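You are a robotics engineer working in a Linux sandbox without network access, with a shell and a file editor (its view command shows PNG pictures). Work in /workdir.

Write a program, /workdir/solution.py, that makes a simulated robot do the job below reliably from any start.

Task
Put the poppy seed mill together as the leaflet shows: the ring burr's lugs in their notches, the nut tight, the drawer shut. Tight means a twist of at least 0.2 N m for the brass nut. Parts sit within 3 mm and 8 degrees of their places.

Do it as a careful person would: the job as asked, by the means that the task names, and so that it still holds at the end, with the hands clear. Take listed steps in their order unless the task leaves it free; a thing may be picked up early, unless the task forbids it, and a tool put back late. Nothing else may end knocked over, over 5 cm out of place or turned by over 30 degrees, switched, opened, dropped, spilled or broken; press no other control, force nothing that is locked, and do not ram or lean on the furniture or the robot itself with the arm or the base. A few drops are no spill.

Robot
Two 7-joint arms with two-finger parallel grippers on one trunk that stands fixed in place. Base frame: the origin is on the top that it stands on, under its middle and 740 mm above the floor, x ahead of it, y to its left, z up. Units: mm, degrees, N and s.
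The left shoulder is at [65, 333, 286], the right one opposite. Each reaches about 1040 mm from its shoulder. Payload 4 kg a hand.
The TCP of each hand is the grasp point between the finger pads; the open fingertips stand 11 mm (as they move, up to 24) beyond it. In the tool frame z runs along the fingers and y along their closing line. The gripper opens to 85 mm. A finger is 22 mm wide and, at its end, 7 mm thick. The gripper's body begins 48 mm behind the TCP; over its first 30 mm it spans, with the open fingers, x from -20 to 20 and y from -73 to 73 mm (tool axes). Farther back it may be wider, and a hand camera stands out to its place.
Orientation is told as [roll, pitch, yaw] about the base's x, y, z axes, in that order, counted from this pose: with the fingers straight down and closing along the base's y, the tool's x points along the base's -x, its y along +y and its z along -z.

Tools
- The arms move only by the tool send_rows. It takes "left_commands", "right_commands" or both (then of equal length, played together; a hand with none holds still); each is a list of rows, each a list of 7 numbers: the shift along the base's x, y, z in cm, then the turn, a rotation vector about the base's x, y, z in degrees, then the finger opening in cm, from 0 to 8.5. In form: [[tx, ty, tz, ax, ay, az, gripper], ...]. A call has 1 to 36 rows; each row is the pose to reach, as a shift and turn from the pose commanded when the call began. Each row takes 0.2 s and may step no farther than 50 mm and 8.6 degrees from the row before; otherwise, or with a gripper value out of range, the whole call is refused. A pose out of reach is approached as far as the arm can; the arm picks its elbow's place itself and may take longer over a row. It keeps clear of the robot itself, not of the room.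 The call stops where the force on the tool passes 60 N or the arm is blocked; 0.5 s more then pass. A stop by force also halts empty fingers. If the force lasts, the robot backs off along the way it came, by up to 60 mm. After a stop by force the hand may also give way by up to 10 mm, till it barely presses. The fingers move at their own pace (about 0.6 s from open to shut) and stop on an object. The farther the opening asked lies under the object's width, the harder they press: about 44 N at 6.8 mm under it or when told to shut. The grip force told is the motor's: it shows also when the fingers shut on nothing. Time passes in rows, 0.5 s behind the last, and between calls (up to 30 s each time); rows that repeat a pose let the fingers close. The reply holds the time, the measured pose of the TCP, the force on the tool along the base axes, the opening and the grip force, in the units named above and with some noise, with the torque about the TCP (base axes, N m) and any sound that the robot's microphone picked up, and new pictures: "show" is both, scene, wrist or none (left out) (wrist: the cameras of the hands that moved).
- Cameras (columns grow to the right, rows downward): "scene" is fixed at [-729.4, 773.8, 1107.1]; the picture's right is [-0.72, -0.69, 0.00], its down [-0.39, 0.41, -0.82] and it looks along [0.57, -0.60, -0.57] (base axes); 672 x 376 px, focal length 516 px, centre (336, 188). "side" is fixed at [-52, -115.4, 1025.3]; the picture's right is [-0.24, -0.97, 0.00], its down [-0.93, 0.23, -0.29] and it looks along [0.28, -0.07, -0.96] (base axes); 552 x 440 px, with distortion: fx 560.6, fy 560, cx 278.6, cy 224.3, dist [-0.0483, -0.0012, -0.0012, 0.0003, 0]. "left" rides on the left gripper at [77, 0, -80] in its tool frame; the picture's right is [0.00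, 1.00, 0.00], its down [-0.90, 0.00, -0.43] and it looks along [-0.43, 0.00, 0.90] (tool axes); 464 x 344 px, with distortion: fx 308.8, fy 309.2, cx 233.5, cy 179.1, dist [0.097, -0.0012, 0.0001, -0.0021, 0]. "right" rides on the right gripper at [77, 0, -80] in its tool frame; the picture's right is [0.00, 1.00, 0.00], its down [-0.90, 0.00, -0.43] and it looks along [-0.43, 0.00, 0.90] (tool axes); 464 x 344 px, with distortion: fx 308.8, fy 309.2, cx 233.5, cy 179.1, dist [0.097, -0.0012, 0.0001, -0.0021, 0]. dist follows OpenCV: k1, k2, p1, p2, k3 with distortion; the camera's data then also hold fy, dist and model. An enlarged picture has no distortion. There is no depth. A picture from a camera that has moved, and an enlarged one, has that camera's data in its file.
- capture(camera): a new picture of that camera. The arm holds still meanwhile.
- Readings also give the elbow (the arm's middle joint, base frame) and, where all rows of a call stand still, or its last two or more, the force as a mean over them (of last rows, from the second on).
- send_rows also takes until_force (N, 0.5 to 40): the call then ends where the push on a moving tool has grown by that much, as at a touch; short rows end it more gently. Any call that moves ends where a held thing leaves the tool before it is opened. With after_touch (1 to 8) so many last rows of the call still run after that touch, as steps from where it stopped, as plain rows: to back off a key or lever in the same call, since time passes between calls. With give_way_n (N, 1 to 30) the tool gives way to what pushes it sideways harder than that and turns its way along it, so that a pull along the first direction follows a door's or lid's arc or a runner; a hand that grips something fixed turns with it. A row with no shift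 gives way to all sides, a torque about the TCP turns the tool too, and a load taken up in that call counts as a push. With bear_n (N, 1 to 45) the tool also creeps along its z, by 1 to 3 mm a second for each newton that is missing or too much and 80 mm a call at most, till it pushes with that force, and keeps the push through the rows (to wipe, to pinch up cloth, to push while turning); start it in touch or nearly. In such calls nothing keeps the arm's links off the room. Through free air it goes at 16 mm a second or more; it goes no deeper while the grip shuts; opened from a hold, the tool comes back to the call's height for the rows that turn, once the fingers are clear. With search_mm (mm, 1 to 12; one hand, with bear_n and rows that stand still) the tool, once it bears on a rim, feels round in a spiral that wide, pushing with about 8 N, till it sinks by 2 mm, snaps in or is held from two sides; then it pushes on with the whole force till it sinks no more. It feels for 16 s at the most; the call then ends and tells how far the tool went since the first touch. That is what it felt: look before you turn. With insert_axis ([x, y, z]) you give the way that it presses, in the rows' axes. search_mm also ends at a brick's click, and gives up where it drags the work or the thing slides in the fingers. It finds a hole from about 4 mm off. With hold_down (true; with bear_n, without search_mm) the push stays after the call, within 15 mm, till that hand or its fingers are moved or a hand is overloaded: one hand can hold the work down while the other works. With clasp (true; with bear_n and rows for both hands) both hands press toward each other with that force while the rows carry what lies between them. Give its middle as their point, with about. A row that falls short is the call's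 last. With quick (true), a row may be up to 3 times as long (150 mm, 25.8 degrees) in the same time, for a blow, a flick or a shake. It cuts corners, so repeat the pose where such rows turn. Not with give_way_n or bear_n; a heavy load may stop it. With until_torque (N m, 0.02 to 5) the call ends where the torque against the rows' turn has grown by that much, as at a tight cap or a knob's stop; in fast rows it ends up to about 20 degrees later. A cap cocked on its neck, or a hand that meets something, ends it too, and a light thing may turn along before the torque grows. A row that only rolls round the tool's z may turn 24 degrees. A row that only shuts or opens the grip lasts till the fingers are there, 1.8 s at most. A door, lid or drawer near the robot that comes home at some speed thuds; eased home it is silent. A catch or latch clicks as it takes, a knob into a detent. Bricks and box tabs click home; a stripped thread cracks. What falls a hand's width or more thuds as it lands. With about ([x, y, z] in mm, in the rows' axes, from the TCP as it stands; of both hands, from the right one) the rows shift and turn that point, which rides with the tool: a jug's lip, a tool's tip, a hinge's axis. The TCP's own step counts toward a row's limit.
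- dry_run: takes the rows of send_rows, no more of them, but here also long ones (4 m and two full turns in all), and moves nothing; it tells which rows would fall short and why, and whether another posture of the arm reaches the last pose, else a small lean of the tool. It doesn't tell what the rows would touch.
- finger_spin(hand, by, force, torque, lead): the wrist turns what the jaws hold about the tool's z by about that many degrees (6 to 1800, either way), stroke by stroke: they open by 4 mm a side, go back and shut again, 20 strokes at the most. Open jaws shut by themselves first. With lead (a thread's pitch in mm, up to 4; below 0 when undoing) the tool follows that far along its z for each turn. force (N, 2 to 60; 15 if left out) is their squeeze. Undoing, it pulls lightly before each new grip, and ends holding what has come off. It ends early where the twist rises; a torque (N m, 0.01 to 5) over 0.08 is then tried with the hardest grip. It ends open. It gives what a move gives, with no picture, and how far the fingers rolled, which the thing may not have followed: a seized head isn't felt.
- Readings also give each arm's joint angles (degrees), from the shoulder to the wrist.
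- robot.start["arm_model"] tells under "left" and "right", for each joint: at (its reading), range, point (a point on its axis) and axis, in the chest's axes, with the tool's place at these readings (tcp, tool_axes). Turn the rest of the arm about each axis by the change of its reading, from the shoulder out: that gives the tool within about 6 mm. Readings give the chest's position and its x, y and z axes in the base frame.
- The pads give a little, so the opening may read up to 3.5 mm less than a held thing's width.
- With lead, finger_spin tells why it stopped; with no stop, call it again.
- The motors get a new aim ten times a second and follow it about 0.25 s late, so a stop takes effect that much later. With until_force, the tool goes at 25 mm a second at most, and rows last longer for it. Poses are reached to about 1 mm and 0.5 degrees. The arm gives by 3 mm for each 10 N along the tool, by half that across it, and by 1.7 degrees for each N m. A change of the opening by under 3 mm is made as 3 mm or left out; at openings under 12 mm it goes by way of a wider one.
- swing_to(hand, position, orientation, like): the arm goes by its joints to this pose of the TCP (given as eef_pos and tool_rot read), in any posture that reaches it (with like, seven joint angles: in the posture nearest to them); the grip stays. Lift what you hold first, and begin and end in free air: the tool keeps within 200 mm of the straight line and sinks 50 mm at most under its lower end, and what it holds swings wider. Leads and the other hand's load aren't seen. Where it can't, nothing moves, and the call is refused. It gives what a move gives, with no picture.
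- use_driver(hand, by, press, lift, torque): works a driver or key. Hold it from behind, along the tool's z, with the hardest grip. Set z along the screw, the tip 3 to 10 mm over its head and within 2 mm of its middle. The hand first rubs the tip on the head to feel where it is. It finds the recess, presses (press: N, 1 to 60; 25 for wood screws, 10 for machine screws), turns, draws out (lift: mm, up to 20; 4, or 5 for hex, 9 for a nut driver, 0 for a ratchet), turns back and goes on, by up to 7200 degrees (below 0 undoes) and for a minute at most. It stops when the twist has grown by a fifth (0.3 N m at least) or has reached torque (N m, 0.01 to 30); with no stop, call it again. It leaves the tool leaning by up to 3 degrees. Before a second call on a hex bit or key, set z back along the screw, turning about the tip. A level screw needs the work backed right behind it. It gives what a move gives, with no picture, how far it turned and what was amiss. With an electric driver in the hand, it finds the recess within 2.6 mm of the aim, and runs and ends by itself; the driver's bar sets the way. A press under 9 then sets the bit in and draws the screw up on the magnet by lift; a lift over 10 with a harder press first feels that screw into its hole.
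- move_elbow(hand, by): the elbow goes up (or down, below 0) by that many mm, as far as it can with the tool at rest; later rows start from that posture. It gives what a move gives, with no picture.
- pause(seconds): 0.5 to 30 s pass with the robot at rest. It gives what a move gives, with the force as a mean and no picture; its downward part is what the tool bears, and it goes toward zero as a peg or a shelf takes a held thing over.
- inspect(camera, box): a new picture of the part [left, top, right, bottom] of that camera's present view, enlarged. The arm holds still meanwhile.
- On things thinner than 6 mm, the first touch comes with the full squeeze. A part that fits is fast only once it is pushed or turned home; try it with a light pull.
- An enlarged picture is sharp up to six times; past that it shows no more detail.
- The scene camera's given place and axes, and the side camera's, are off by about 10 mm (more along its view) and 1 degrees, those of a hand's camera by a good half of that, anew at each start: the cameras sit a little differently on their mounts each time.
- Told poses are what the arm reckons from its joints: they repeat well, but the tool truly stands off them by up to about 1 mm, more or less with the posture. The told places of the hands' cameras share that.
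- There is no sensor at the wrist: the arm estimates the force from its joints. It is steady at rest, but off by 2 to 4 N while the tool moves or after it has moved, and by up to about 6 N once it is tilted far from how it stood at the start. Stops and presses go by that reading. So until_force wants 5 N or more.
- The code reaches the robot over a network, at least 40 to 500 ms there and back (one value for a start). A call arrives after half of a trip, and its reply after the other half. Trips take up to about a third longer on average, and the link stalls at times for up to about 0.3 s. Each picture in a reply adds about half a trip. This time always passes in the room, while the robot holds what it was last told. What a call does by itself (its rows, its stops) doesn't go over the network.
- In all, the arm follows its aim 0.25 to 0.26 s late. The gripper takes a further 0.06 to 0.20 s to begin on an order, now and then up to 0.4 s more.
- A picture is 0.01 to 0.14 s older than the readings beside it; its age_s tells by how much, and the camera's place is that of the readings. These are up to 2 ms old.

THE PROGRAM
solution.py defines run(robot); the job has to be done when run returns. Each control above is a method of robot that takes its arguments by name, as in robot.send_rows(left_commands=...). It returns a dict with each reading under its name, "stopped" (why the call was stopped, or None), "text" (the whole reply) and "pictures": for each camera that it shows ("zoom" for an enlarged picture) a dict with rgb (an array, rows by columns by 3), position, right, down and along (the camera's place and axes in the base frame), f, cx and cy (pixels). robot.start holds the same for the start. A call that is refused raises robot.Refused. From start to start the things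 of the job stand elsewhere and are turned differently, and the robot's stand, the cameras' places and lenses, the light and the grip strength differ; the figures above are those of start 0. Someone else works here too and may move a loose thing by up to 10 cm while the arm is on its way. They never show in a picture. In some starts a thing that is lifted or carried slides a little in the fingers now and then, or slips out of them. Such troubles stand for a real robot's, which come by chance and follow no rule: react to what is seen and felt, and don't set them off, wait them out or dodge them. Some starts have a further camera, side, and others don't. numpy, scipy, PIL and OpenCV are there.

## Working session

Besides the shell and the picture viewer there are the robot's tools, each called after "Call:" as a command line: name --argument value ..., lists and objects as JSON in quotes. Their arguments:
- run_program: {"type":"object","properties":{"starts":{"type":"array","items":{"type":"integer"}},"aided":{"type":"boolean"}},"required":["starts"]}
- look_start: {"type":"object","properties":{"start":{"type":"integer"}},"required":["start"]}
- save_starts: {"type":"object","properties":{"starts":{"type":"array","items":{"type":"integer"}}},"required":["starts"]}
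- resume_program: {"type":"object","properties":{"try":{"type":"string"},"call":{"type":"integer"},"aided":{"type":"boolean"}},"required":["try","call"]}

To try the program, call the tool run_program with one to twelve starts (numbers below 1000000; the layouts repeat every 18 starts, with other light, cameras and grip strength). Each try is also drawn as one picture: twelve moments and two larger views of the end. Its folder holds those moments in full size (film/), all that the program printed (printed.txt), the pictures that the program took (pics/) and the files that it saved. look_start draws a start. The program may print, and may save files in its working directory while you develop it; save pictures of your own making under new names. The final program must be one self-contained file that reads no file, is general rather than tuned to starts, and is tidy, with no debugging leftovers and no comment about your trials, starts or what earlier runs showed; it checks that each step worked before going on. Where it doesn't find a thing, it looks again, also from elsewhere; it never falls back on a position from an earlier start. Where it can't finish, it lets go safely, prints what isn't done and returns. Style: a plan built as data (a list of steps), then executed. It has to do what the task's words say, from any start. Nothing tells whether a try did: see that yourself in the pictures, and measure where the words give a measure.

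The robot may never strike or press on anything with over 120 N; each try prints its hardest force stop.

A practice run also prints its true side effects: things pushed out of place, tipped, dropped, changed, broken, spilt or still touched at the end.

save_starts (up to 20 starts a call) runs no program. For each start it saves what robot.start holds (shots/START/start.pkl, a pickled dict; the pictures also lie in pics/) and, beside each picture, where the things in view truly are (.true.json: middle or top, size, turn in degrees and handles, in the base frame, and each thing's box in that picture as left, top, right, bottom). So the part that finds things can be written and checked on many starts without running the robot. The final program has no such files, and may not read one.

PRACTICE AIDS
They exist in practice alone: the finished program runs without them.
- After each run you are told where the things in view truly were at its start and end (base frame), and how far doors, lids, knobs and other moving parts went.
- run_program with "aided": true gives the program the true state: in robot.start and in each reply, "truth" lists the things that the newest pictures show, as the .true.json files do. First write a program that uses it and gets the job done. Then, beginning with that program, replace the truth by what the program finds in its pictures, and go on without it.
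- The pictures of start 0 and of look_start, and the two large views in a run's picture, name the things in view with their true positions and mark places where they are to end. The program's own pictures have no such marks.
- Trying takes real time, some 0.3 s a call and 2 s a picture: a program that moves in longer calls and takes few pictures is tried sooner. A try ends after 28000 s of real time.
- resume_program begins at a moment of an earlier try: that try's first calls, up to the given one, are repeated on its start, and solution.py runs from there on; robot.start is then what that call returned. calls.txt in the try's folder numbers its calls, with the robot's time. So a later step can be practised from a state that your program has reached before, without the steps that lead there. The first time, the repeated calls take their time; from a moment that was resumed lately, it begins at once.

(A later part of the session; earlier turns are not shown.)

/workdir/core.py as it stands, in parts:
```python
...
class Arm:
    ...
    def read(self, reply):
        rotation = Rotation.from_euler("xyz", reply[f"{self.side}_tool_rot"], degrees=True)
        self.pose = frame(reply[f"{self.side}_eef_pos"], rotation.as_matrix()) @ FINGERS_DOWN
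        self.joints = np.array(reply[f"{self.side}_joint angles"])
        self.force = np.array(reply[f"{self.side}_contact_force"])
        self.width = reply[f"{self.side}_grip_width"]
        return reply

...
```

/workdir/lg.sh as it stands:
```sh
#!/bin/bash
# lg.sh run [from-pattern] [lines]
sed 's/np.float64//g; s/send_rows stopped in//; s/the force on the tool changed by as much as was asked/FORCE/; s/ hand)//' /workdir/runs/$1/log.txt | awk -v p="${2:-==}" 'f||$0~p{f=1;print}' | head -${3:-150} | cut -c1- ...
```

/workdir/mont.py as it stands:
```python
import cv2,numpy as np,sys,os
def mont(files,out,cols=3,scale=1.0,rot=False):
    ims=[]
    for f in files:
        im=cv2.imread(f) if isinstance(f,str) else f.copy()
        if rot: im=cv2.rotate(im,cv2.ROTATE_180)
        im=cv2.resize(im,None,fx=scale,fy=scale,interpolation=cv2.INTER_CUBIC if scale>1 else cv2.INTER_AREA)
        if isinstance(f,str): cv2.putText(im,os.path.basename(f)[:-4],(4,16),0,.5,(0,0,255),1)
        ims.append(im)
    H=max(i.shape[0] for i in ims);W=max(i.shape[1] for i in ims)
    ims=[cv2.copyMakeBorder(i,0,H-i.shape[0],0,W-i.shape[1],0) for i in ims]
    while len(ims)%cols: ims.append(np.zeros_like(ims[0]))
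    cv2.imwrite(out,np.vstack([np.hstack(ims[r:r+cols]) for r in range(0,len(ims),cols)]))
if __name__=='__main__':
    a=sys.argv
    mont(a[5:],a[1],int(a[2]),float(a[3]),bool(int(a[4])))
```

Call:
run_program --starts '[396,397,398,399,400,401,402,403,404,405,406,407]'

```text
start 396: the program ran to its end; ended at 1078 s after 434 calls; force stops 0; side effects: none; picture: runs/041_start396/film.png
truly, at the start (base frame, mm): thrust washer middle [379.0, -335.0, 4.0], turned -123.0 degrees; cone burr middle [280.0, -238.0, 13.0], turned -98.0 degrees; ring burr middle [193.0, -147.0, 17.0], turned -103.0 degrees; brass funnel middle [252.0, 70.0, 20.0], turned 27.0 degrees; crank middle [192.0, -341.0, 21.0], turned -68.0 degrees; seed drawer middle [126.0, 41.0, 19.0], turned -173.0 degrees; brass nut middle [221.0, -59.0, 7.0], turned 55.0 degrees; leaflet middle [537.0, -134.0, 133.0], turned -90.0 degrees
truly, at the end (base frame, mm): thrust washer middle [320.0, -145.0, 62.0], turned -105.0 degrees; cone burr middle [320.0, -145.0, 79.0], turned -88.0 degrees; ring burr middle [320.0, -145.0, 75.0], turned -89.0 degrees; brass funnel middle [320.0, -145.0, 102.0], turned -18.0 degrees; crank middle [319.0, -183.0, 148.0], turned -91.0 degrees; seed drawer middle [300.0, -145.0, 27.0], turned -90.0 degrees; brass nut middle [320.0, -145.0, 147.0], turned 34.0 degrees; leaflet middle [534.0, 465.0, 133.0], turned -90.0 degrees; iced cake board middle [270.0, 465.0, 11.0], turned -90.0 degrees
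#431 t1059 The mill is put together.

start 397: the program ran to its end; ended at 1043 s after 386 calls; force stops 0; side effects: none; picture: runs/041_start397/film.png
truly, at the start (base frame, mm): thrust washer middle [323.0, -367.0, 4.0], turned -26.0 degrees; cone burr middle [352.0, -312.0, 13.0], turned 93.0 degrees; ring burr middle [271.0, -165.0, 17.0], turned 0.0 degrees; brass funnel middle [448.0, 78.0, 20.0], turned 79.0 degrees; crank middle [151.0, -161.0, 21.0], turned -136.0 degrees; seed drawer middle [245.0, 3.0, 19.0], turned -23.0 degrees; brass nut middle [411.0, -249.0, 7.0], turned 21.0 degrees; leaflet middle [634.0, -179.0, 133.0], turned -90.0 degrees; sugar snowman middle [410.0, 175.0, 24.0], turned -90.0 degrees
truly, at the end (base frame, mm): thrust washer middle [419.0, -145.0, 62.0], turned 6.0 degrees; cone burr middle [420.0, -145.0, 79.0], turned 109.0 degrees; ring burr middle [420.0, -145.0, 75.0], turned 90.0 degrees; brass funnel middle [420.0, -145.0, 102.0], turned 64.0 degrees; crank middle [419.0, -183.0, 148.0], turned -92.0 degrees; seed drawer middle [400.0, -145.0, 27.0], turned -90.0 degrees; brass nut middle [420.0, -145.0, 147.0], turned 51.0 degrees; gingerbread wall middle [414.0, 705.0, 40.0], turned -90.0 degrees; gingerbread roof middle [265.0, 672.0, 10.0], turned -90.0 degrees; iced cake board middle [370.0, 465.0, 11.0], turned -90.0 degrees; biscuit rack middle [435.0, 705.0, 10.0], turned -90.0 degrees
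#383 t1024 The mill is put together.

start 398: the program ran to its end; ended at 1010 s after 424 calls; force stops 0; side effects: none; picture: runs/041_start398/film.png
truly, at the start (base frame, mm): thrust washer middle [281.0, -293.0, 4.0], turned -115.0 degrees; cone burr middle [315.0, -144.0, 13.0], turned 155.0 degrees; ring burr middle [177.0, -185.0, 17.0], turned -178.0 degrees; brass funnel middle [414.0, 43.0, 20.0], turned -31.0 degrees; crank middle [404.0, -291.0, 21.0], turned 126.0 degrees; seed drawer middle [136.0, -24.0, 19.0], turned 63.0 degrees; brass nut middle [298.0, -54.0, 7.0], turned 84.0 degrees; leaflet middle [631.0, -112.0, 133.0], turned -91.0 degrees; sugar snowman middle [410.0, 175.0, 24.0], turned -90.0 degrees; gingerbread tree middle [460.0, 265.0, 50.0], turned -90.0 degrees; gingerbread tree middle [502.0, 265.0, 50.0], turned -90.0 degrees; gingerbread man middle [418.0, 265.0, 44.0], turned -90.0 degrees
truly, at the end (base frame, mm): thrust washer middle [420.0, -145.0, 62.0], turned -100.0 degrees; cone burr middle [420.0, -144.0, 79.0], turned 173.0 degrees; ring burr middle [420.0, -145.0, 75.0], turned -90.0 degrees; brass funnel middle [420.0, -145.0, 102.0], turned -32.0 degrees; crank middle [420.0, -183.0, 148.0], turned -91.0 degrees; seed drawer middle [400.0, -144.0, 27.0], turned -90.0 degrees; brass nut middle [420.0, -145.0, 147.0], turned 42.0 degrees; gingerbread wall middle [414.0, 705.0, 40.0], turned -90.0 degrees; gingerbread roof middle [265.0, 672.0, 10.0], turned -90.0 degrees; iced cake board middle [370.0, 465.0, 11.0], turned -90.0 degrees; biscuit rack middle [435.0, 705.0, 10.0], turned -90.0 degrees
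#202 t440 put the crank on the shaft's hexagon: the crank has slid in the fingers
#421 t992 The mill is put together.

start 399: the program ran to its end; ended at 552 s after 203 calls; force stops 0; side effects: none; picture: runs/041_start399/film.png
truly, at the start (base frame, mm): thrust washer middle [160.0, -401.0, 4.0], turned 147.0 degrees; cone burr middle [381.0, -421.0, 13.0], turned 156.0 degrees; ring burr middle [425.0, -338.0, 17.0], turned 103.0 degrees; brass funnel middle [388.0, -18.0, 20.0], turned -112.0 degrees; crank middle [230.0, -243.0, 21.0], turned -12.0 degrees; seed drawer middle [225.0, -13.0, 19.0], turned -120.0 degrees; brass nut middle [214.0, -326.0, 7.0], turned 131.0 degrees; leaflet middle [581.0, -223.0, 133.0], turned -88.0 degrees; gingerbread tree middle [452.0, 215.0, 50.0], turned -90.0 degrees; sugar snowman middle [360.0, 125.0, 24.0], turned -90.0 degrees; gingerbread tree middle [410.0, 215.0, 50.0], turned -90.0 degrees; gingerbread man middle [368.0, 215.0, 44.0], turned -90.0 degrees; biscuit rack middle [368.0, 215.0, 10.0], turned -90.0 degrees; gingerbread fence middle [326.0, 215.0, 29.0], turned -90.0 degrees
truly, at the end (base frame, mm): thrust washer middle [371.0, -195.0, 62.0], turned -165.0 degrees; cone burr middle [365.0, -394.0, 16.0], turned 117.0 degrees; ring burr middle [425.0, -338.0, 17.0], turned 103.0 degrees; brass funnel middle [388.0, -18.0, 20.0], turned -112.0 degrees; crank middle [230.0, -243.0, 21.0], turned -12.0 degrees; seed drawer middle [225.0, -13.0, 19.0], turned -120.0 degrees; brass nut middle [214.0, -326.0, 7.0], turned 131.0 degrees; iced cake board middle [320.0, 415.0, 11.0], turned -90.0 degrees; leaflet middle [584.0, 415.0, 133.0], turned -90.0 degrees
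#97 t258 put the cone burr on the shaft: the right arm was stopped: stopped in row 12 (right hand): the held thing left the tool; the commanded pose is now the measured one
#199 t513 put the cone burr on the shaft: there is no room to stand the cone burr up
#201 t546 Not done: put the cone burr on the shaft; set the ring burr's lugs in their notches; set the funnel on the ring burr; put the crank on the shaft's hexagon; put the nut on the thread; screw the nut tight; put the drawer in its opening; push the drawer shut.

start 400: the program ran to its end; ended at 991 s after 408 calls; force stops 0; side effects: none; picture: runs/041_start400/film.png
truly, at the start (base frame, mm): thrust washer middle [205.0, -295.0, 4.0], turned -94.0 degrees; cone burr middle [214.0, -231.0, 13.0], turned 33.0 degrees; ring burr middle [345.0, -290.0, 17.0], turned 102.0 degrees; brass funnel middle [316.0, 23.0, 20.0], turned 62.0 degrees; crank middle [26.0, -121.0, 21.0], turned 139.0 degrees; seed drawer middle [123.0, 47.0, 19.0], turned -20.0 degrees; brass nut middle [193.0, -343.0, 7.0], turned 73.0 degrees; leaflet middle [532.0, -164.0, 133.0], turned -91.0 degrees
truly, at the end (base frame, mm): thrust washer middle [320.0, -145.0, 62.0], turned -86.0 degrees; cone burr middle [320.0, -145.0, 79.0], turned 51.0 degrees; ring burr middle [320.0, -146.0, 75.0], turned 89.0 degrees; brass funnel middle [319.0, -146.0, 102.0], turned 19.0 degrees; crank middle [319.0, -183.0, 148.0], turned -92.0 degrees; seed drawer middle [300.0, -144.0, 27.0], turned -90.0 degrees; brass nut middle [320.0, -145.0, 147.0], turned 63.0 degrees; gingerbread wall middle [314.0, 705.0, 40.0], turned -90.0 degrees; leaflet middle [534.0, 465.0, 133.0], turned -90.0 degrees; iced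 cake board middle [270.0, 465.0, 11.0], turned -90.0 degrees; biscuit rack middle [335.0, 705.0, 10.0], turned -90.0 degrees; gingerbread roof middle [165.0, 672.0, 10.0], turned -90.0 degrees
#160 t360 set the funnel on the ring burr: the fingers shut on something else than the brass funnel
#405 t972 The mill is put together.

start 401: the program ran to its end; ended at 1111 s after 517 calls; force stops 0; side effects: none; picture: runs/041_start401/film.png
truly, at the start (base frame, mm): thrust washer middle [361.0, -215.0, 4.0], turned 128.0 degrees; cone burr middle [282.0, -344.0, 13.0], turned 54.0 degrees; ring burr middle [175.0, -310.0, 17.0], turned -162.0 degrees; brass funnel middle [316.0, 83.0, 20.0], turned -90.0 degrees; crank middle [447.0, -303.0, 21.0], turned -138.0 degrees; seed drawer middle [161.0, -63.0, 19.0], turned -161.0 degrees; brass nut middle [495.0, -177.0, 7.0], turned 133.0 degrees; leaflet middle [630.0, -69.0, 133.0], turned -91.0 degrees; sugar snowman middle [410.0, 175.0, 24.0], turned -90.0 degrees; gingerbread tree middle [502.0, 265.0, 50.0], turned -90.0 degrees; gingerbread tree middle [460.0, 265.0, 50.0], turned -90.0 degrees; gingerbread man middle [418.0, 265.0, 44.0], turned -90.0 degrees
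truly, at the end (base frame, mm): thrust washer middle [420.0, -145.0, 62.0], turned 134.0 degrees; cone burr middle [420.0, -145.0, 79.0], turned 64.0 degrees; ring burr middle [419.0, -145.0, 75.0], turned -90.0 degrees; brass funnel middle [420.0, -145.0, 102.0], turned -104.0 degrees; crank middle [420.0, -183.0, 148.0], turned -91.0 degrees; seed drawer middle [400.0, -145.0, 27.0], turned -90.0 degrees; brass nut middle [420.0, -145.0, 147.0], turned 110.0 degrees; gingerbread wall middle [414.0, 705.0, 40.0], turned -90.0 degrees; gingerbread roof middle [265.0, 672.0, 10.0], turned -90.0 degrees; iced cake board middle [370.0, 465.0, 11.0], turned -90.0 degrees; biscuit rack middle [435.0, 705.0, 10.0], turned -90.0 degrees
#227 t443 put the crank on the shaft's hexagon: the right arm was stopped: stopped in row 5 (right hand): the held thing left the tool; the commanded pose is now the measured one
#325 t611 put the nut on the thread: the brass nut has slid in the fingers
#514 t1093 The mill is put together.

start 402: the program ran to its end; ended at 1061 s after 449 calls; force stops 0; side effects: none; picture: runs/041_start402/film.png
truly, at the start (base frame, mm): thrust washer middle [235.0, -525.0, 4.0], turned 7.0 degrees; cone burr middle [356.0, -435.0, 13.0], turned 16.0 degrees; ring burr middle [316.0, -536.0, 17.0], turned -11.0 degrees; brass funnel middle [333.0, -173.0, 20.0], turned 63.0 degrees; crank middle [245.0, -311.0, 21.0], turned -62.0 degrees; seed drawer middle [178.0, -443.0, 19.0], turned -91.0 degrees; brass nut middle [351.0, -325.0, 7.0], turned -136.0 degrees; leaflet middle [602.0, -304.0, 133.0], turned -93.0 degrees; gingerbread tree middle [460.0, 65.0, 50.0], turned -90.0 degrees; gingerbread tree middle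 [502.0, 65.0, 50.0], turned -90.0 degrees; gingerbread man middle [418.0, 65.0, 44.0], turned -90.0 degrees; sugar snowman middle [410.0, -25.0, 24.0], turned -90.0 degrees; gingerbread fence middle [376.0, 65.0, 29.0], turned -90.0 degrees; biscuit rack middle [418.0, 65.0, 10.0], turned -90.0 degrees
truly, at the end (base frame, mm): thrust washer middle [420.0, -346.0, 62.0], turned 40.0 degrees; cone burr middle [420.0, -345.0, 79.0], turned 17.0 degrees; ring burr middle [419.0, -345.0, 75.0], turned 90.0 degrees; brass funnel middle [420.0, -345.0, 102.0], turned 49.0 degrees; crank middle [419.0, -383.0, 148.0], turned -91.0 degrees; seed drawer middle [400.0, -344.0, 27.0], turned -90.0 degrees; brass nut middle [420.0, -345.0, 147.0], turned 168.0 degrees; gingerbread wall middle [414.0, 505.0, 40.0], turned -90.0 degrees; gingerbread roof middle [265.0, 472.0, 10.0], turned -90.0 degrees; biscuit rack middle [435.0, 505.0, 10.0], turned -90.0 degrees
#446 t1042 The mill is put together.

start 403: the program ran to its end; ended at 970 s after 398 calls; force stops 0; side effects: none; picture: runs/041_start403/film.png
truly, at the start (base frame, mm): thrust washer middle [223.0, -205.0, 4.0], turned -66.0 degrees; cone burr middle [311.0, -215.0, 13.0], turned -96.0 degrees; ring burr middle [401.0, -306.0, 17.0], turned -49.0 degrees; brass funnel middle [392.0, 66.0, 20.0], turned -69.0 degrees; crank middle [227.0, -286.0, 21.0], turned -109.0 degrees; seed drawer middle [207.0, -33.0, 19.0], turned 138.0 degrees; brass nut middle [142.0, -211.0, 7.0], turned -143.0 degrees; leaflet middle [625.0, -125.0, 133.0], turned -91.0 degrees; sugar snowman middle [410.0, 175.0, 24.0], turned -90.0 degrees; gingerbread tree middle [502.0, 265.0, 50.0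], turned -90.0 degrees; gingerbread tree middle [460.0, 265.0, 50.0], turned -90.0 degrees; gingerbread man middle [418.0, 265.0, 44.0], turned -90.0 degrees
truly, at the end (base frame, mm): thrust washer middle [421.0, -145.0, 62.0], turned -51.0 degrees; cone burr middle [420.0, -145.0, 79.0], turned -85.0 degrees; ring burr middle [419.0, -144.0, 75.0], turned -91.0 degrees; brass funnel middle [420.0, -144.0, 102.0], turned -85.0 degrees; crank middle [420.0, -183.0, 148.0], turned -91.0 degrees; seed drawer middle [400.0, -145.0, 27.0], turned -90.0 degrees; brass nut middle [420.0, -145.0, 147.0], turned -138.0 degrees; iced cake board middle [370.0, 465.0, 11.0], turned -90.0 degrees
#395 t951 The mill is put together.

start 404: the program ran to its end; ended at 1042 s after 436 calls; force stops 0; side effects: none; picture: runs/041_start404/film.png
truly, at the start (base frame, mm): thrust washer middle [423.0, -304.0, 4.0], turned 169.0 degrees; cone burr middle [307.0, -256.0, 13.0], turned -136.0 degrees; ring burr middle [164.0, -297.0, 17.0], turned -171.0 degrees; brass funnel middle [399.0, 13.0, 20.0], turned -178.0 degrees; crank middle [317.0, -83.0, 21.0], turned -95.0 degrees; seed drawer middle [184.0, -181.0, 19.0], turned 76.0 degrees; brass nut middle [313.0, -321.0, 7.0], turned 169.0 degrees; leaflet middle [637.0, -129.0, 133.0], turned -89.0 degrees; sugar snowman middle [410.0, 175.0, 24.0], turned -90.0 degrees; gingerbread tree middle [502.0, 265.0, 50.0], turned -90.0 degrees; gingerbread tree middle [460.0, 265.0, 50.0], turned -90.0 degrees
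truly, at the end (base frame, mm): thrust washer middle [420.0, -145.0, 62.0], turned 158.0 degrees; cone burr middle [420.0, -145.0, 79.0], turned -119.0 degrees; ring burr middle [420.0, -144.0, 75.0], turned -89.0 degrees; brass funnel middle [421.0, -144.0, 102.0], turned -175.0 degrees; crank middle [419.0, -183.0, 148.0], turned -92.0 degrees; seed drawer middle [400.0, -146.0, 27.0], turned -90.0 degrees; brass nut middle [420.0, -145.0, 147.0], turned 159.0 degrees; iced cake board middle [370.0, 465.0, 11.0], turned -90.0 degrees
#221 t463 put the crank on the shaft's hexagon: the crank stood elsewhere
#433 t1024 The mill is put together.

start 405: the program ran to its end; ended at 1160 s after 506 calls; force stops 0; side effects: none; picture: runs/041_start405/film.png
truly, at the start (base frame, mm): thrust washer middle [229.0, -336.0, 4.0], turned 50.0 degrees; cone burr middle [166.0, -295.0, 13.0], turned -102.0 degrees; ring burr middle [420.0, -304.0, 17.0], turned -83.0 degrees; brass funnel middle [454.0, 19.0, 20.0], turned 6.0 degrees; crank middle [319.0, -260.0, 21.0], turned 40.0 degrees; seed drawer middle [292.0, -89.0, 19.0], turned 113.0 degrees; brass nut middle [144.0, -117.0, 7.0], turned 31.0 degrees; leaflet middle [637.0, -163.0, 133.0], turned -89.0 degrees; sugar snowman middle [410.0, 175.0, 24.0], turned -90.0 degrees
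truly, at the end (base frame, mm): thrust washer middle [421.0, -145.0, 62.0], turned 76.0 degrees; cone burr middle [420.0, -145.0, 79.0], turned -70.0 degrees; ring burr middle [420.0, -145.0, 75.0], turned -90.0 degrees; brass funnel middle [421.0, -145.0, 102.0], turned 20.0 degrees; crank middle [419.0, -183.0, 148.0], turned -92.0 degrees; seed drawer middle [400.0, -144.0, 27.0], turned -90.0 degrees; brass nut middle [420.0, -145.0, 147.0], turned 50.0 degrees; iced cake board middle [370.0, 465.0, 11.0], turned -90.0 degrees
#212 t422 put the crank on the shaft's hexagon: the crank slipped out of the fingers
#270 t523 put the nut on the thread: the left arm was stopped: stopped in row 6 (left hand): the held thing left the tool; the commanded pose is now the measured one
#293 t569 put the nut on the thread: the fingers shut on something else than the brass nut
#442 t1003 put the drawer in its opening: the seed drawer slipped out of the fingers
#503 t1142 The mill is put together.

start 406: the program ran to its end; ended at 1541 s after 616 calls; force stops 0; side effects: none; picture: runs/041_start406/film.png
truly, at the start (base frame, mm): thrust washer middle [111.0, -220.0, 4.0], turned 47.0 degrees; cone burr middle [359.0, -339.0, 13.0], turned -41.0 degrees; ring burr middle [311.0, -218.0, 17.0], turned -130.0 degrees; brass funnel middle [172.0, 61.0, 20.0], turned -100.0 degrees; crank middle [328.0, -92.0, 21.0], turned 108.0 degrees; seed drawer middle [302.0, 65.0, 19.0], turned -9.0 degrees; brass nut middle [159.0, -280.0, 7.0], turned -29.0 degrees; leaflet middle [615.0, -122.0, 133.0], turned -83.0 degrees; sugar snowman middle [410.0, 175.0, 24.0], turned -90.0 degrees
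truly, at the end (base frame, mm): thrust washer middle [420.0, -144.0, 62.0], turned 82.0 degrees; cone burr middle [420.0, -145.0, 79.0], turned -23.0 degrees; ring burr middle [419.0, -145.0, 75.0], turned -90.0 degrees; brass funnel middle [419.0, -144.0, 102.0], turned -70.0 degrees; crank middle [420.0, -183.0, 148.0], turned -91.0 degrees; seed drawer middle [400.0, -145.0, 27.0], turned -90.0 degrees; brass nut middle [420.0, -145.0, 147.0], turned -18.0 degrees; gingerbread roof middle [265.0, 672.0, 10.0], turned -90.0 degrees; iced cake board middle [370.0, 465.0, 11.0], turned -90.0 degrees; biscuit rack middle [435.0, 705.0, 10.0], turned -90.0 degrees
#260 t566 put the crank on the shaft's hexagon: the crank is not on its seat
#275 t599 put the crank on the shaft's hexagon: the crank has slid in the fingers
#326 t748 put the crank on the shaft's hexagon: the crank has slid in the fingers
#339 t769 put the crank on the shaft's hexagon: row 20 steps farther than a row can; nothing moved
#611 t1520 The mill is put together.

start 407: the program ran to its end; ended at 577 s after 264 calls; force stops 0; side effects: none; picture: runs/041_start407/film.png
truly, at the start (base frame, mm): thrust washer middle [124.0, -605.0, 4.0], turned -170.0 degrees; cone burr middle [343.0, -355.0, 13.0], turned -73.0 degrees; ring burr middle [258.0, -641.0, 17.0], turned 60.0 degrees; brass funnel middle [417.0, -244.0, 20.0], turned -140.0 degrees; crank middle [229.0, -534.0, 21.0], turned 149.0 degrees; seed drawer middle [199.0, -291.0, 19.0], turned 143.0 degrees; brass nut middle [295.0, -424.0, 7.0], turned -19.0 degrees; gingerbread tree middle [460.0, -35.0, 50.0], turned -90.0 degrees; gingerbread tree middle [502.0, -35.0, 50.0], turned -90.0 degrees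; gingerbread man middle [418.0, -35.0, 44.0], turned -90.0 degrees; gingerbread fence middle [376.0, -35.0, 29.0], turned -90.0 degrees; gingerbread fence middle [334.0, -35.0, 29.0], turned -90.0 degrees; sugar snowman middle [410.0, -125.0, 24.0], turned -90.0 degrees; biscuit rack middle [418.0, -35.0, 10.0], turned -90.0 degrees; leaflet middle [634.0, 165.0, 133.0], turned -90.0 degrees; red gumdrop middle [275.0, -20.0, 9.0], turned -90.0 degrees
truly, at the end (base frame, mm): cone burr middle [420.0, -445.0, 79.0], turned -112.0 degrees; ring burr middle [420.0, -445.0, 75.0], turned 89.0 degrees; brass funnel middle [421.0, -445.0, 102.0], turned -155.0 degrees; crank middle [420.0, -485.0, 145.0], turned -90.0 degrees; seed drawer middle [199.0, -291.0, 19.0], turned 143.0 degrees; brass nut middle [351.0, -396.0, 13.0], turned -174.0 degrees; gingerbread wall middle [414.0, 405.0, 40.0], turned -90.0 degrees; gingerbread roof middle [265.0, 372.0, 10.0], turned -90.0 degrees; biscuit rack middle [435.0, 405.0, 10.0], turned -90.0 degrees
#98 t255 put the cone burr on the shaft: the cone burr has slid in the fingers
#251 t519 put the nut on the thread: the brass nut slipped out of the fingers
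#261 t542 put the nut on the thread: there is no room to stand the brass nut up
#263 t574 Not done: put the nut on the thread; screw the nut tight; put the drawer in its opening; push the drawer shut.
```

```bash
cd /workdir && ./lg.sh 041_start399 'put the cone' 70; echo; ./lg.sh 041_start407 'put the crank' 70
```

```text
== #80 t214 put the cone burr on the shaft cpu 61
take #80 t214 cone burr right cost 1.4 lean 0
  detect 020_r ring burr None
  detect 020_r crank None
  detect 020_r cone burr ([380.3, -421.1, -0.0, 0.0], 0.68)
  detect 020_r brass nut None
  detect 021_r cone burr ([380.1, -421.0, -0.0, 0.0], 0.72)
  push 022_r cone burr [1.0, -0.3, -0.0] 0.77
  slide 023_r cone burr [0.1, 0.2, 0.0, 0.0, 0.0, -0.0] 0.8 w 38.5
  taken #96 t255 w 38.5 42.9 in hand [0.3, -0.5, -0.4, -0.2, 0.2, 0.3]
    #97 send_rows heard: thud | stopped in row 12 (right: the held thing left the tool; the commanded pose is now the measured one
!! #97 t258 put the cone burr on the shaft: the right arm was stopped: stopped in row 12 (right: the held thing left the tool; the commanded pose is now the measured one
  mill 024_r [-0.0, 0.1, 0.1, 0.0, 0.0, 0.0]
  along 024_r cone burr [-0.1, 0.3, 79.7, -0.1, 0.2, 0.0] 0.08
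  detect 025_r cone burr None
  tipped 025_r cone burr ([370.1, -382.8, 21.2, 180.0, 64.2, 61.3], 0.37)
  detect 026_r cone burr None
  tipped 026_r cone burr ([371.4, -384.2, 21.2, 180.0, 64.2, 56.2], 0.41)
  detect 027_r cone burr None
  tipped 027_r cone burr ([367.1, -387.9, 21.2, 180.0, 64.2, 75.6], 0.4)
  detect 028_r cone burr None
  tipped 028_r cone burr ([371.4, -404.9, 21.2, 180.0, 64.2, -60.8], 0.53)
  detect 029_r cone burr None
  tipped 029_r cone burr ([217.6, -336.7, 21.2, -180.0, 64.2, -87.6], 0.32)
  detect 030_r cone burr None
  tipped 030_r cone burr ([370.0, -405.6, 21.2, 180.0, 64.2, -61.9], 0.51)
  detect 031_r cone burr None
  tipped 031_r cone burr ([371.0, -383.4, 21.2, 180.0, 64.2, 53.4], 0.38)
  detect 032_r cone burr None
  tipped 032_r cone burr ([371.4, -382.9, 21.2, 180.0, 64.2, 58.6], 0.36)
  detect 033_r cone burr None
  tipped 033_r cone burr ([370.8, -404.4, 21.2, 180.0, 64.2, -63.0], 0.62)
  detect 034_r cone burr ([362.3, 123.6, 0.0, 0.0], 0.44)
  tipped 034_r cone burr None
  detect 035_r cone burr None
  tipped 035_r cone burr ([385.4, -25.7, 21.2, -180.0, 64.2, -133.0], 0.37)
  detect 036_r cone burr None
  tipped 036_r cone burr ([370.3, -405.0, 21.2, 180.0, 64.2, -60.0], 0.67)
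  detect 037_r cone burr None
  tipped 037_r cone burr None
  detect 038_r cone burr None
  tipped 038_r cone burr ([440.0, -344.1, 21.2, 180.0, 64.2, -3.9], 0.45)
  detect 039_r cone burr None
  tipped 039_r cone burr ([370.5, -403.9, 21.2, 180.0, 64.2, -59.1], 0.66)
  detect 040_l cone burr None
  tipped 040_l cone burr None
  detect 041_l cone burr None
  tipped 041_l cone burr ([-102.4, 37.8, 21.2, 180.0, 64.2, -51.2], 0.54)
  detect 042_l cone burr None
  tipped 042_l cone burr ([-108.9, -41.6, 21.2, 180.0, 64.2, -122.4], 0.7)
!! #199 t513 put the cone burr on the shaft: there is no room to stand the cone burr up
!! #201 t546 Not done: put the cone burr on the shaft; set the ring burr's lugs in their notches; set the funnel on the ring burr; put the crank on the shaft's hexagon; p
end #203 t552 cpu 238

== #205 t434 put the crank on the shaft's hexagon cpu 109
take #205 t434 crank right cost 0.9 lean 12
  detect 049_r seed drawer None
  detect 049_r crank ([262.5, -554.2, -0.0, 148.7], 0.9)
  detect 049_r brass nut ([295.0, -424.4, -0.0, 0.0], 0.85)
  detect 050_r crank ([262.4, -554.1, -0.0, 148.8], 0.91)
  push 051_r crank [-0.0, 0.2, 0.1] 0.93
  slide 052_r crank [0.1, -0.7, -0.0, -0.0, 0.0, 0.1] 0.94 w 22.3
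  taken #218 t458 w 22.3 25.0 in hand [0.5, -0.7, -0.1, 0.0, 0.1, 0.2]
  slide 053_r crank [-0.0, -0.0, 0.0, -0.0, 12.3, -0.2] 0.84 w 22.3
  feel #221 t465 left [0.3, -0.1, -0.1] part [-0.3, -0.0, 164.1, -0.0, -0.2, -89.8] F [1.0, -1.4, -1.5]
  feel #225 t469 left [0.1, 0.3, 0.3] part [-0.1, -0.2, 142.7, -0.0, 0.2, -89.9] F [0.7, -0.7, -0.9]
  slide 054_r crank [-0.1, -0.2, -0.0, -0.0, 12.5, -0.1] 0.76 w 22.3
  mill 055_r [0.1, 0.1, -0.2, 0.0, 0.0, -0.0]
    #231  row 6 (right: FORCE
  feel #231 t474 left [0.1, 0.1, -4.0] part [0.2, -0.0, 128.7, 0.4, 0.1, -89.9] F [-1.1, -1.2, 1.1]
  mill 056_r [-0.0, -0.1, 0.0, 0.0, 0.0, -0.0]
  along 056_r crank [0.5, -0.4, 128.2, 0.7, 2.2, -90.5] 0.87
== #237 t483 put the nut on the thread cpu 116
take #237 t483 brass nut right cost 3.4 lean 12
  detect 057_r seed drawer None
  detect 057_r brass nut ([294.4, -424.8, 0.0, 0.0], 0.91)
  detect 058_r brass nut ([295.0, -424.0, 0.0, 0.0], 0.88)
  push 059_r brass nut [0.1, 0.8, 0.0] 0.86
  slide 060_r brass nut [-0.2, 0.1, 0.0, 0.0, -0.0, 0.0] 0.14 w 26.5
    #251  row 1 (right: the held thing left the tool; the commanded pose is now the measured one
!! #251 t519 put the nut on the thread: the brass nut slipped out of the fingers
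  mill 061_r [0.3, -0.2, 0.1, 0.0, 0.0, 0.0]
  along 061_r brass nut [0.7, -0.3, 139.7, 0.1, 0.7, 0.0] 0.09
  detect 062_r brass nut None
  tipped 062_r brass nut ([352.3, -402.2, 13.3, -97.6, 90.0, 0.0], 0.71)
!! #261 t542 put the nut on the thread: there is no room to stand the brass nut up
!! #263 t574 Not done: put the nut on the thread; screw the nut tight; put the drawer in its opening; push the drawer shut.
end #264 t578 cpu 200
```

```bash
cd /workdir && ./lg.sh 041_start406 'put the crank' 110; cat t11.py
```

```text
== #190 t449 put the crank on the shaft's hexagon cpu 86
take #190 t449 crank right cost 9.0 lean 25
  detect 047_r seed drawer None
  detect 047_r crank ([340.4, -126.5, -0.0, 110.0], 0.69)
  detect 048_r crank ([340.8, -127.0, -0.0, 110.1], 0.68)
  push 048_r crank [-0.3, -2.3, -1.2] 0.82
  push 049_r crank [-0.1, -0.7, 3.8] 0.74
  slide 050_r crank [0.6, -0.0, 0.0, -0.0, 0.0, 0.0] 0.82 w 20.3
  taken #205 t488 w 20.3 22.5 in hand [0.0, -0.1, -0.1, -0.2, -0.2, 3.7]
  slide 051_r crank [0.5, -0.7, -0.0, 0.0, -0.0, 0.1] 0.68 w 20.3
  feel #209 t499 left [0.4, -0.4, 0.4] part [-0.4, 0.4, 163.6, 0.0, 0.0, -90.2] F [-0.4, 0.1, 0.2]
  feel #213 t504 left [0.1, -0.6, 0.0] part [-0.1, 0.7, 143.0, 0.0, 0.1, -90.1] F [0.7, -0.9, 0.5]
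  slide 052_r crank [0.2, -0.5, 0.0, 0.0, -0.0, 0.1] 0.72 w 20.3
  mill 053_r [0.3, -0.3, 0.2, 0.0, 0.0, -0.1]
    #219  row 5 (right: FORCE
  feel #219 t510 left [0.7, -0.3, -12.6] part [-0.6, 0.1, 137.8, -0.3, 0.4, -89.8] F [-1.5, 1.7, -1.7]
  feel #220 t511 left [0.9, -0.3, 1.4] part [-0.6, 0.0, 141.8, 0.0, 0.1, -90.2] F [-4.3, 3.3, -2.8]
  slide 054_r crank [0.1, 0.4, 0.0, -0.0, -6.5, 0.0] 0.63 w 20.3
  mill 055_r [0.2, -0.4, 0.2, 0.0, 0.0, -0.1]
    #226  row 4 (right: FORCE
  feel #226 t517 left [0.7, -1.4, -15.1] part [-0.6, 1.3, 140.4, -0.2, 0.4, -90.0] F [0.7, 0.9, -0.5]
  feel #227 t518 left [1.6, -1.0, 1.2] part [-1.5, -0.3, 142.1, -0.1, 0.2, -88.4] F [-1.6, 2.1, -2.1]
  slide 056_r crank [0.3, -0.9, 0.0, 0.0, 0.0, -0.2] 0.54 w 20.3
  mill 057_r [0.1, -0.3, 0.2, 0.0, 0.0, -0.0]
    #233  row 7 (right: FORCE
  feel #233 t525 left [0.6, -1.6, -6.2] part [-0.4, 0.5, 131.4, 0.2, 0.3, -88.0] F [0.0, 0.3, -0.5]
  feel #234 t527 left [0.4, -0.1, -0.5] part [-0.4, 0.8, 143.6, -0.2, -0.1, -91.7] F [-0.7, 0.1, -0.5]
  slide 058_r crank [-0.2, -0.3, -0.0, -0.0, -10.2, 0.1] 0.65 w 20.3
  mill 059_r [0.1, -0.4, -0.0, 0.0, 0.0, -0.1]
    #240  row 6 (right: FORCE
  feel #240 t533 left [1.0, -0.9, -10.2] part [-1.0, 1.6, 135.2, -0.2, 0.1, -91.8] F [-1.4, -0.3, -0.9]
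  feel #241 t535 left [1.7, -1.3, 0.7] part [-0.8, 0.8, 142.3, -0.3, -0.1, -89.9] F [-3.8, 2.7, -2.6]
  slide 060_r crank [-0.1, -0.2, -0.0, -0.0, -11.8, 0.1] 0.59 w 20.0
  mill 061_r [-0.0, -0.2, 0.2, 0.0, 0.0, -0.0]
    #247  row 6 (right: FORCE
  feel #247 t541 left [2.0, -1.3, -9.7] part [-1.1, 1.3, 135.0, -0.1, 0.4, -89.8] F [0.1, -0.2, -0.5]
  feel #248 t542 left [-0.0, -0.4, -0.2] part [-1.0, 0.2, 143.5, 0.0, 0.0, -89.8] F [-0.1, 1.1, -1.6]
  slide 062_r crank [-0.1, 0.1, -1.0, 0.0, -11.9, 0.1] 0.57 w 20.0
  mill 063_r [-0.1, -0.2, 0.0, 0.0, 0.0, -0.0]
    #254  row 6 (right: FORCE
  feel #254 t549 left [0.7, -1.3, -4.2] part [-1.9, 1.3, 129.3, -0.2, 0.6, -89.5] F [-3.8, 3.5, -0.5]
  mill 064_r [0.2, 0.3, -0.0, 0.0, 0.0, -0.1]
  along 064_r crank [0.3, -0.1, 131.9, 0.4, 2.4, -92.3] 0.87
!! #260 t566 put the crank on the shaft's hexagon: the crank is not on its seat
  mill 065_r [0.2, 0.2, -0.0, 0.0, 0.0, -0.1]
  along 065_r crank [0.6, 0.2, 131.4, 0.3, 3.0, -91.8] 0.86
take #264 t571 crank right cost 0.1 lean 0
  push 066_r crank [0.4, -0.4, 1.5] 0.82
  slide 067_r crank [0.3, -0.1, 1.0, 0.0, -10.5, -0.5] 0.67 w 22.4
  taken #273 t596 w 22.4 22.6 in hand [-1.2, 1.0, -0.8, 0.4, 10.8, 2.1]
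  slide 068_r crank [-0.0, -0.2, -0.0, 0.0, -0.0, 0.0] 0.09 w 19.5
!! #275 t599 put the crank on the shaft's hexagon: the crank has slid in the fingers
    #277 send_rows heard: thud, thud
  mill 069_r [0.1, 0.0, 0.0, 0.0, 0.0, -0.1]
  along 069_r crank [0.2, -0.1, 139.2, -0.2, 0.0, -90.3] 0.0
  detect 070_r crank ([315.0, -224.9, -0.0, -12.2], 0.42)
  tipped 070_r crank None
  detect 071_r crank None
  tipped 071_r crank None
  detect 072_r crank ([310.6, -224.7, -0.0, -11.5], 0.38)
  tipped 072_r crank None
  detect 073_r crank None
  tipped 073_r crank ([316.1, -219.8, 11.0, 81.0, 2.6, -10.4], 0.66)
  detect 074_l crank None
  tipped 074_l crank ([315.1, -219.3, 11.0, 81.0, 2.6, -11.7], 0.73)
take #308 t699 crank right cost 3.1 lean 52
  detect 075_r brass nut None
  push 076_r crank [2.4, 0.0, -0.0] 0.68
  push 077_r crank [-0.3, 0.0, 0.2] 0.5
  slide 078_r crank [-5.4, 0.0, 7.9, -0.1, 10.6, 0.4] 0.7 w 22.4
    #324  row 7 (right: FORCE
  feel #324 t745 left [0.0, -0.1, -3.8] part [-104.3, -75.8, 10.8, 81.0, 2.6, -10.7] F [0.3, -0.1, 0.5]
!! #326 t748 put the crank on the shaft's hexagon: the crank has slid in the fingers
take #328 t752 crank right cost 4.6 lean 52
  detect 079_r brass nut None
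  push 080_r crank [1.3, -0.0, -0.1] 0.68
  push 081_r crank [1.7, 0.1, 0.1] 0.49
  slide 082_r crank [-0.3, 0.4, 0.0, -0.0, 7.2, 0.2] 0.73 w 22.4
  taken #339 t769 w 22.4 22.9 in hand [1.8, 2.6, 0.9, 7.0, 0.7, 0.3]
!! #339 t769 put the crank on the shaft's hexagon: row 20 steps farther than a row can; nothing moved
    #340  row 6 (right: FORCE
  mill 083_r [0.1, 0.1, 0.0, 0.0, 0.0, -0.1]
  along 083_r crank [-0.2, 0.4, 140.1, -0.3, 0.0, -89.6] 0.0
  detect 084_r crank None
  tipped 084_r crank ([319.4, -219.4, 11.0, 81.0, 2.6, -11.6], 0.67)
  detect 085_r crank None
  tipped 085_r crank ([318.9, -218.9, 11.0, 81.0, 2.6, -10.5], 0.62)
  detect 086_r crank ([318.1, -224.4, -0.0, -12.6], 0.41)
  tipped 086_r crank None
  detect 087_r crank None
  tipped 087_r crank ([318.8, -218.5, 11.0, 81.0, 2.6, -10.7], 0.64)
  detect 088_l crank None
  tipped 088_l crank ([317.5, -219.3, 11.0, 81.0, 2.6, -10.9], 0.75)
take #375 t865 crank right cost 5.0 lean 52
  detect 089_r brass nut None
  push 090_r crank [2.6, 0.1, -0.3] 0.64
  push 091_r crank [0.7, -0.1, 0.3] 0.52
  slide 092_r crank [-0.1, 0.3, -0.0, -0.0, 7.5, 0.1] 0.78 w 22.4
  taken #390 t910 w 22.4 22.9 in hand [0.9, 3.5, 0.1, 7.1, 1.9, 0.6]
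    #392  row 10 (right: FORCE
  feel #392 t919 left [-0.2, 0.3, -4.5] part [-203.4, -64.7, 1.1, -0.4, 0.3, 29.7] F [1.8, -1.2, -3.3]
set down #394 t922 1
  detect 093_r crank ([218.4, -211.7, 0.0, 32.5], 0.98)
  tipped 093_r crank None
take #402 t936 crank left cost 1.0 lean 0
  detect 094_l seed drawer None
  detect 094_l brass nut ([160.0, -279.2, -0.0, 0.0], 0.72)
  detect 094_l crank ([217.8, -213.5, -0.0, 32.2], 0.86)
  detect 095_l crank ([217.8, -213.5, -0.0, 32.3], 0.87)
  push 096_l crank [-0.5, 0.1, -0.1] 0.93
from dev import *
import sys
class Fake:
    def __init__(s,st): s.start=st
def state(run,k):
    st=pickle.load(open(f'runs/{run}/state{k:02d}.pkl','rb')); shapes={s.name:s for s in PARTS}
    b=Bench(st['mill'],st['easel'],{shapes[n]:p for n,p in st['loose'].items()},{shapes[n]:p for n,p in st['fitted'].items()},st['work_area'])
    arms=[Arm(Fake(st['start']),h) for h in ('right','left')]
    return b,arms
d=lambda t: f'{t.arm.side[0]}{t.cost:.1f}/{180-lean(t.grip.tool):.0f}' if t else 'NONE'
if __name__=='__main__':
    b,arms=state(sys.argv[1],4)
    for s,p in b.loose.items(): print(s.name,pv(p))
    print(pv(b.mill),pv(b.easel))
    print('now',d(plan_fitting(b,arms,NUT_PART)))
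    print('later',d(plan_fitting(b.with_fitted(ORDER[:5]),arms,NUT_PART)))
    def fitting(pose): return plan_fitting(b.with_fitted(ORDER[:5]).with_loose(NUT,pose),arms,NUT_PART)
    print('move',d(plan_setting_down(b,arms,NUT,NUT_PART.grips,fitting)))
```

```bash
cd /workdir && python3 fits.py 041_start399 3 0.6 025 028 033 036 039 042
```

```text
(no output)
```

View /workdir/v/a.png

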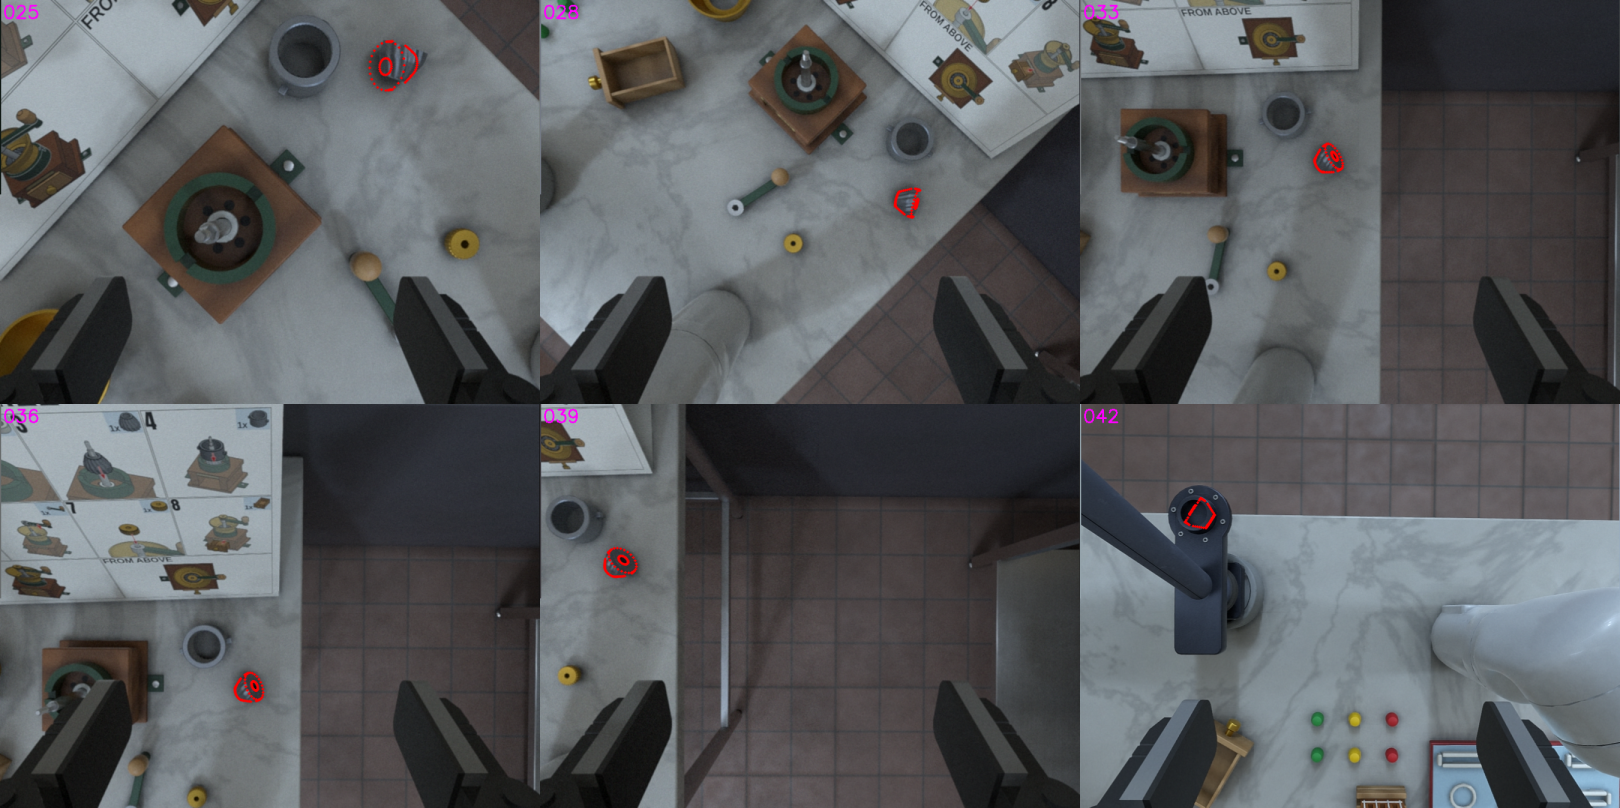

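```bash
cd /workdir && cat > t24.py <<'E'
import glob,re,sys,collections
name=sys.argv[1]
rows=[]
for f in sorted(glob.glob('runs/0[3-9]*_start*/log.txt')):
    L=open(f).read().replace('np.float64','').split('\n')
    for i,l in enumerate(L):
        m=re.match(r'take #\d+ t\d+ (.*) (left|right) cost (\S+) lean (\d+)',l)
        if m and m[1]==name:
            feels=0;w=None;F=None;end='?'
            for k in L[i+1:]:
                if k.startswith('  taken'): w,F=k.split(' w ')[1].split()[:2]
                if k.startswith('  feel'): feels+=1
                if k.startswith('set down'): end='set down';break
                if k.startswith('!!'): end=k.split(': ',1)[-1][:40];break
                if k.startswith(('==','take')): end='ok';break
            rows.append((int(m[4]),float(m[3]),f.split('/')[1],w,F,feels,end))
c=collections.Counter()
for r in sorted(rows):
    if r[6]=='ok' and r[5]<=3: c[r[0]]+=1
    else: print(r)
print('clean by lean',dict(c))
E
python3 t24.py crank; grep -h '^  along' runs/041*/log.txt | sed 's/np.float64//g' | awk '{n=$3" "$4; gsub(/[\[,]/,""); print}' | python3 -c "
import sys,re,collections,numpy as np
d=collections.defaultdict(list)
for l in sys.stdin:
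    m=re.match(r'\s*along \S+ ([a-z ]+?) (-?[\d.]+) (-?[\d.]+) (-?[\d.]+) .*\] (\S+)',l)
    if m and float(m[5])>.5: d[m[1]].append((float(m[2]),float(m[4]),float(m[5])))
for k,v in d.items(): v=np.array(v); print(k,'z',sorted(v[:,1].tolist()),'min score',v[:,2].min())
"
```

```text
(0, 0.0, '030_start368', '22.4', '25.9', 0, 'the left arm was stopped: stopped (left ')
(0, 0.0, '034_start386', '22.4', '30.5', 5, 'ok')
(0, 0.0, '041_start404', None, None, 0, 'the crank stood elsewhere')
(0, 0.1, '031_start379', '22.4', '42.3', 5, 'ok')
(0, 0.1, '041_start406', '22.4', '22.6', 0, 'the crank has slid in the fingers')
(0, 0.5, '041_start405', None, None, 0, 'the crank slipped out of the fingers')
(0, 0.8, '030_start363', '22.4', '29.7', 2, 'the crank has slid in the fingers')
(0, 1.2, '041_start401', '22.5', '38.2', 0, 'the right arm was stopped: stopped in ro')
(0, 1.5, '041_start398', '22.4', '35.8', 0, 'the crank has slid in the fingers')
(0, 2.3, '031_start373', None, None, 0, 'the crank slipped out of the fingers')
(0, 3.4, '031_start373', None, None, 0, 'the crank slipped out of the fingers')
(12, 0.9, '031_start377', '22.3', '33.0', 0, 'the left arm was stopped: stopped in row')
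(25, 9.0, '041_start406', '20.3', '22.5', 13, 'the crank is not on its seat')
(52, 1.1, '031_start377', '22.3', '33.3', 1, 'set down')
(52, 3.1, '041_start406', None, None, 1, 'the crank has slid in the fingers')
(52, 4.6, '041_start406', '22.4', '22.9', 0, 'row 20 steps farther than a row can; not')
(52, 5.0, '041_start406', '22.4', '22.9', 1, 'set down')
(52, 7.0, '030_start368', '22.4', '26.6', 1, 'set down')
(60, 7.9, '041_start401', '22.5', '39.1', 1, 'set down')
clean by lean {0: 29, 12: 7, 25: 6}
thrust washer z [58.2, 58.4, 58.6, 58.6, 58.7, 58.8, 58.8, 58.8, 58.9, 58.9, 59.1, 59.5] min score 0.8
cone burr z [66.0, 66.0, 66.3, 66.4, 67.1, 67.1, 67.2, 67.3, 67.4, 67.4, 68.0] min score 0.71
ring burr z [57.2, 57.6, 57.6, 57.7, 57.9, 58.1, 58.5, 58.5, 58.7, 58.8, 58.8] min score 0.91
brass funnel z [81.2, 81.4, 81.4, 81.5, 81.5, 81.6, 81.6, 81.8, 81.9, 81.9, 82.0] min score 0.91
crank z [127.9, 128.2, 128.5, 128.6, 128.6, 128.7, 128.7, 129.1, 129.1, 130.2, 130.2, 131.4, 131.9] min score 0.84
brass nut z [139.8, 139.8, 139.9, 140.0, 140.1, 140.2, 140.4, 140.7, 140.9, 140.9, 145.5, 145.6, 145.7, 145.8, 145.9, 146.2, 146.4, 146.6, 146.7, 147.1] min score 0.71
seed drawer z [-0.9, -0.1, -0.0, 0.3, 0.5, 0.6, 0.7, 1.2, 1.2, 2.5, 7.5, 7.5, 7.5, 7.6, 7.6, 7.6, 7.7, 7.7, 7.9, 8.3] min score 0.8
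```

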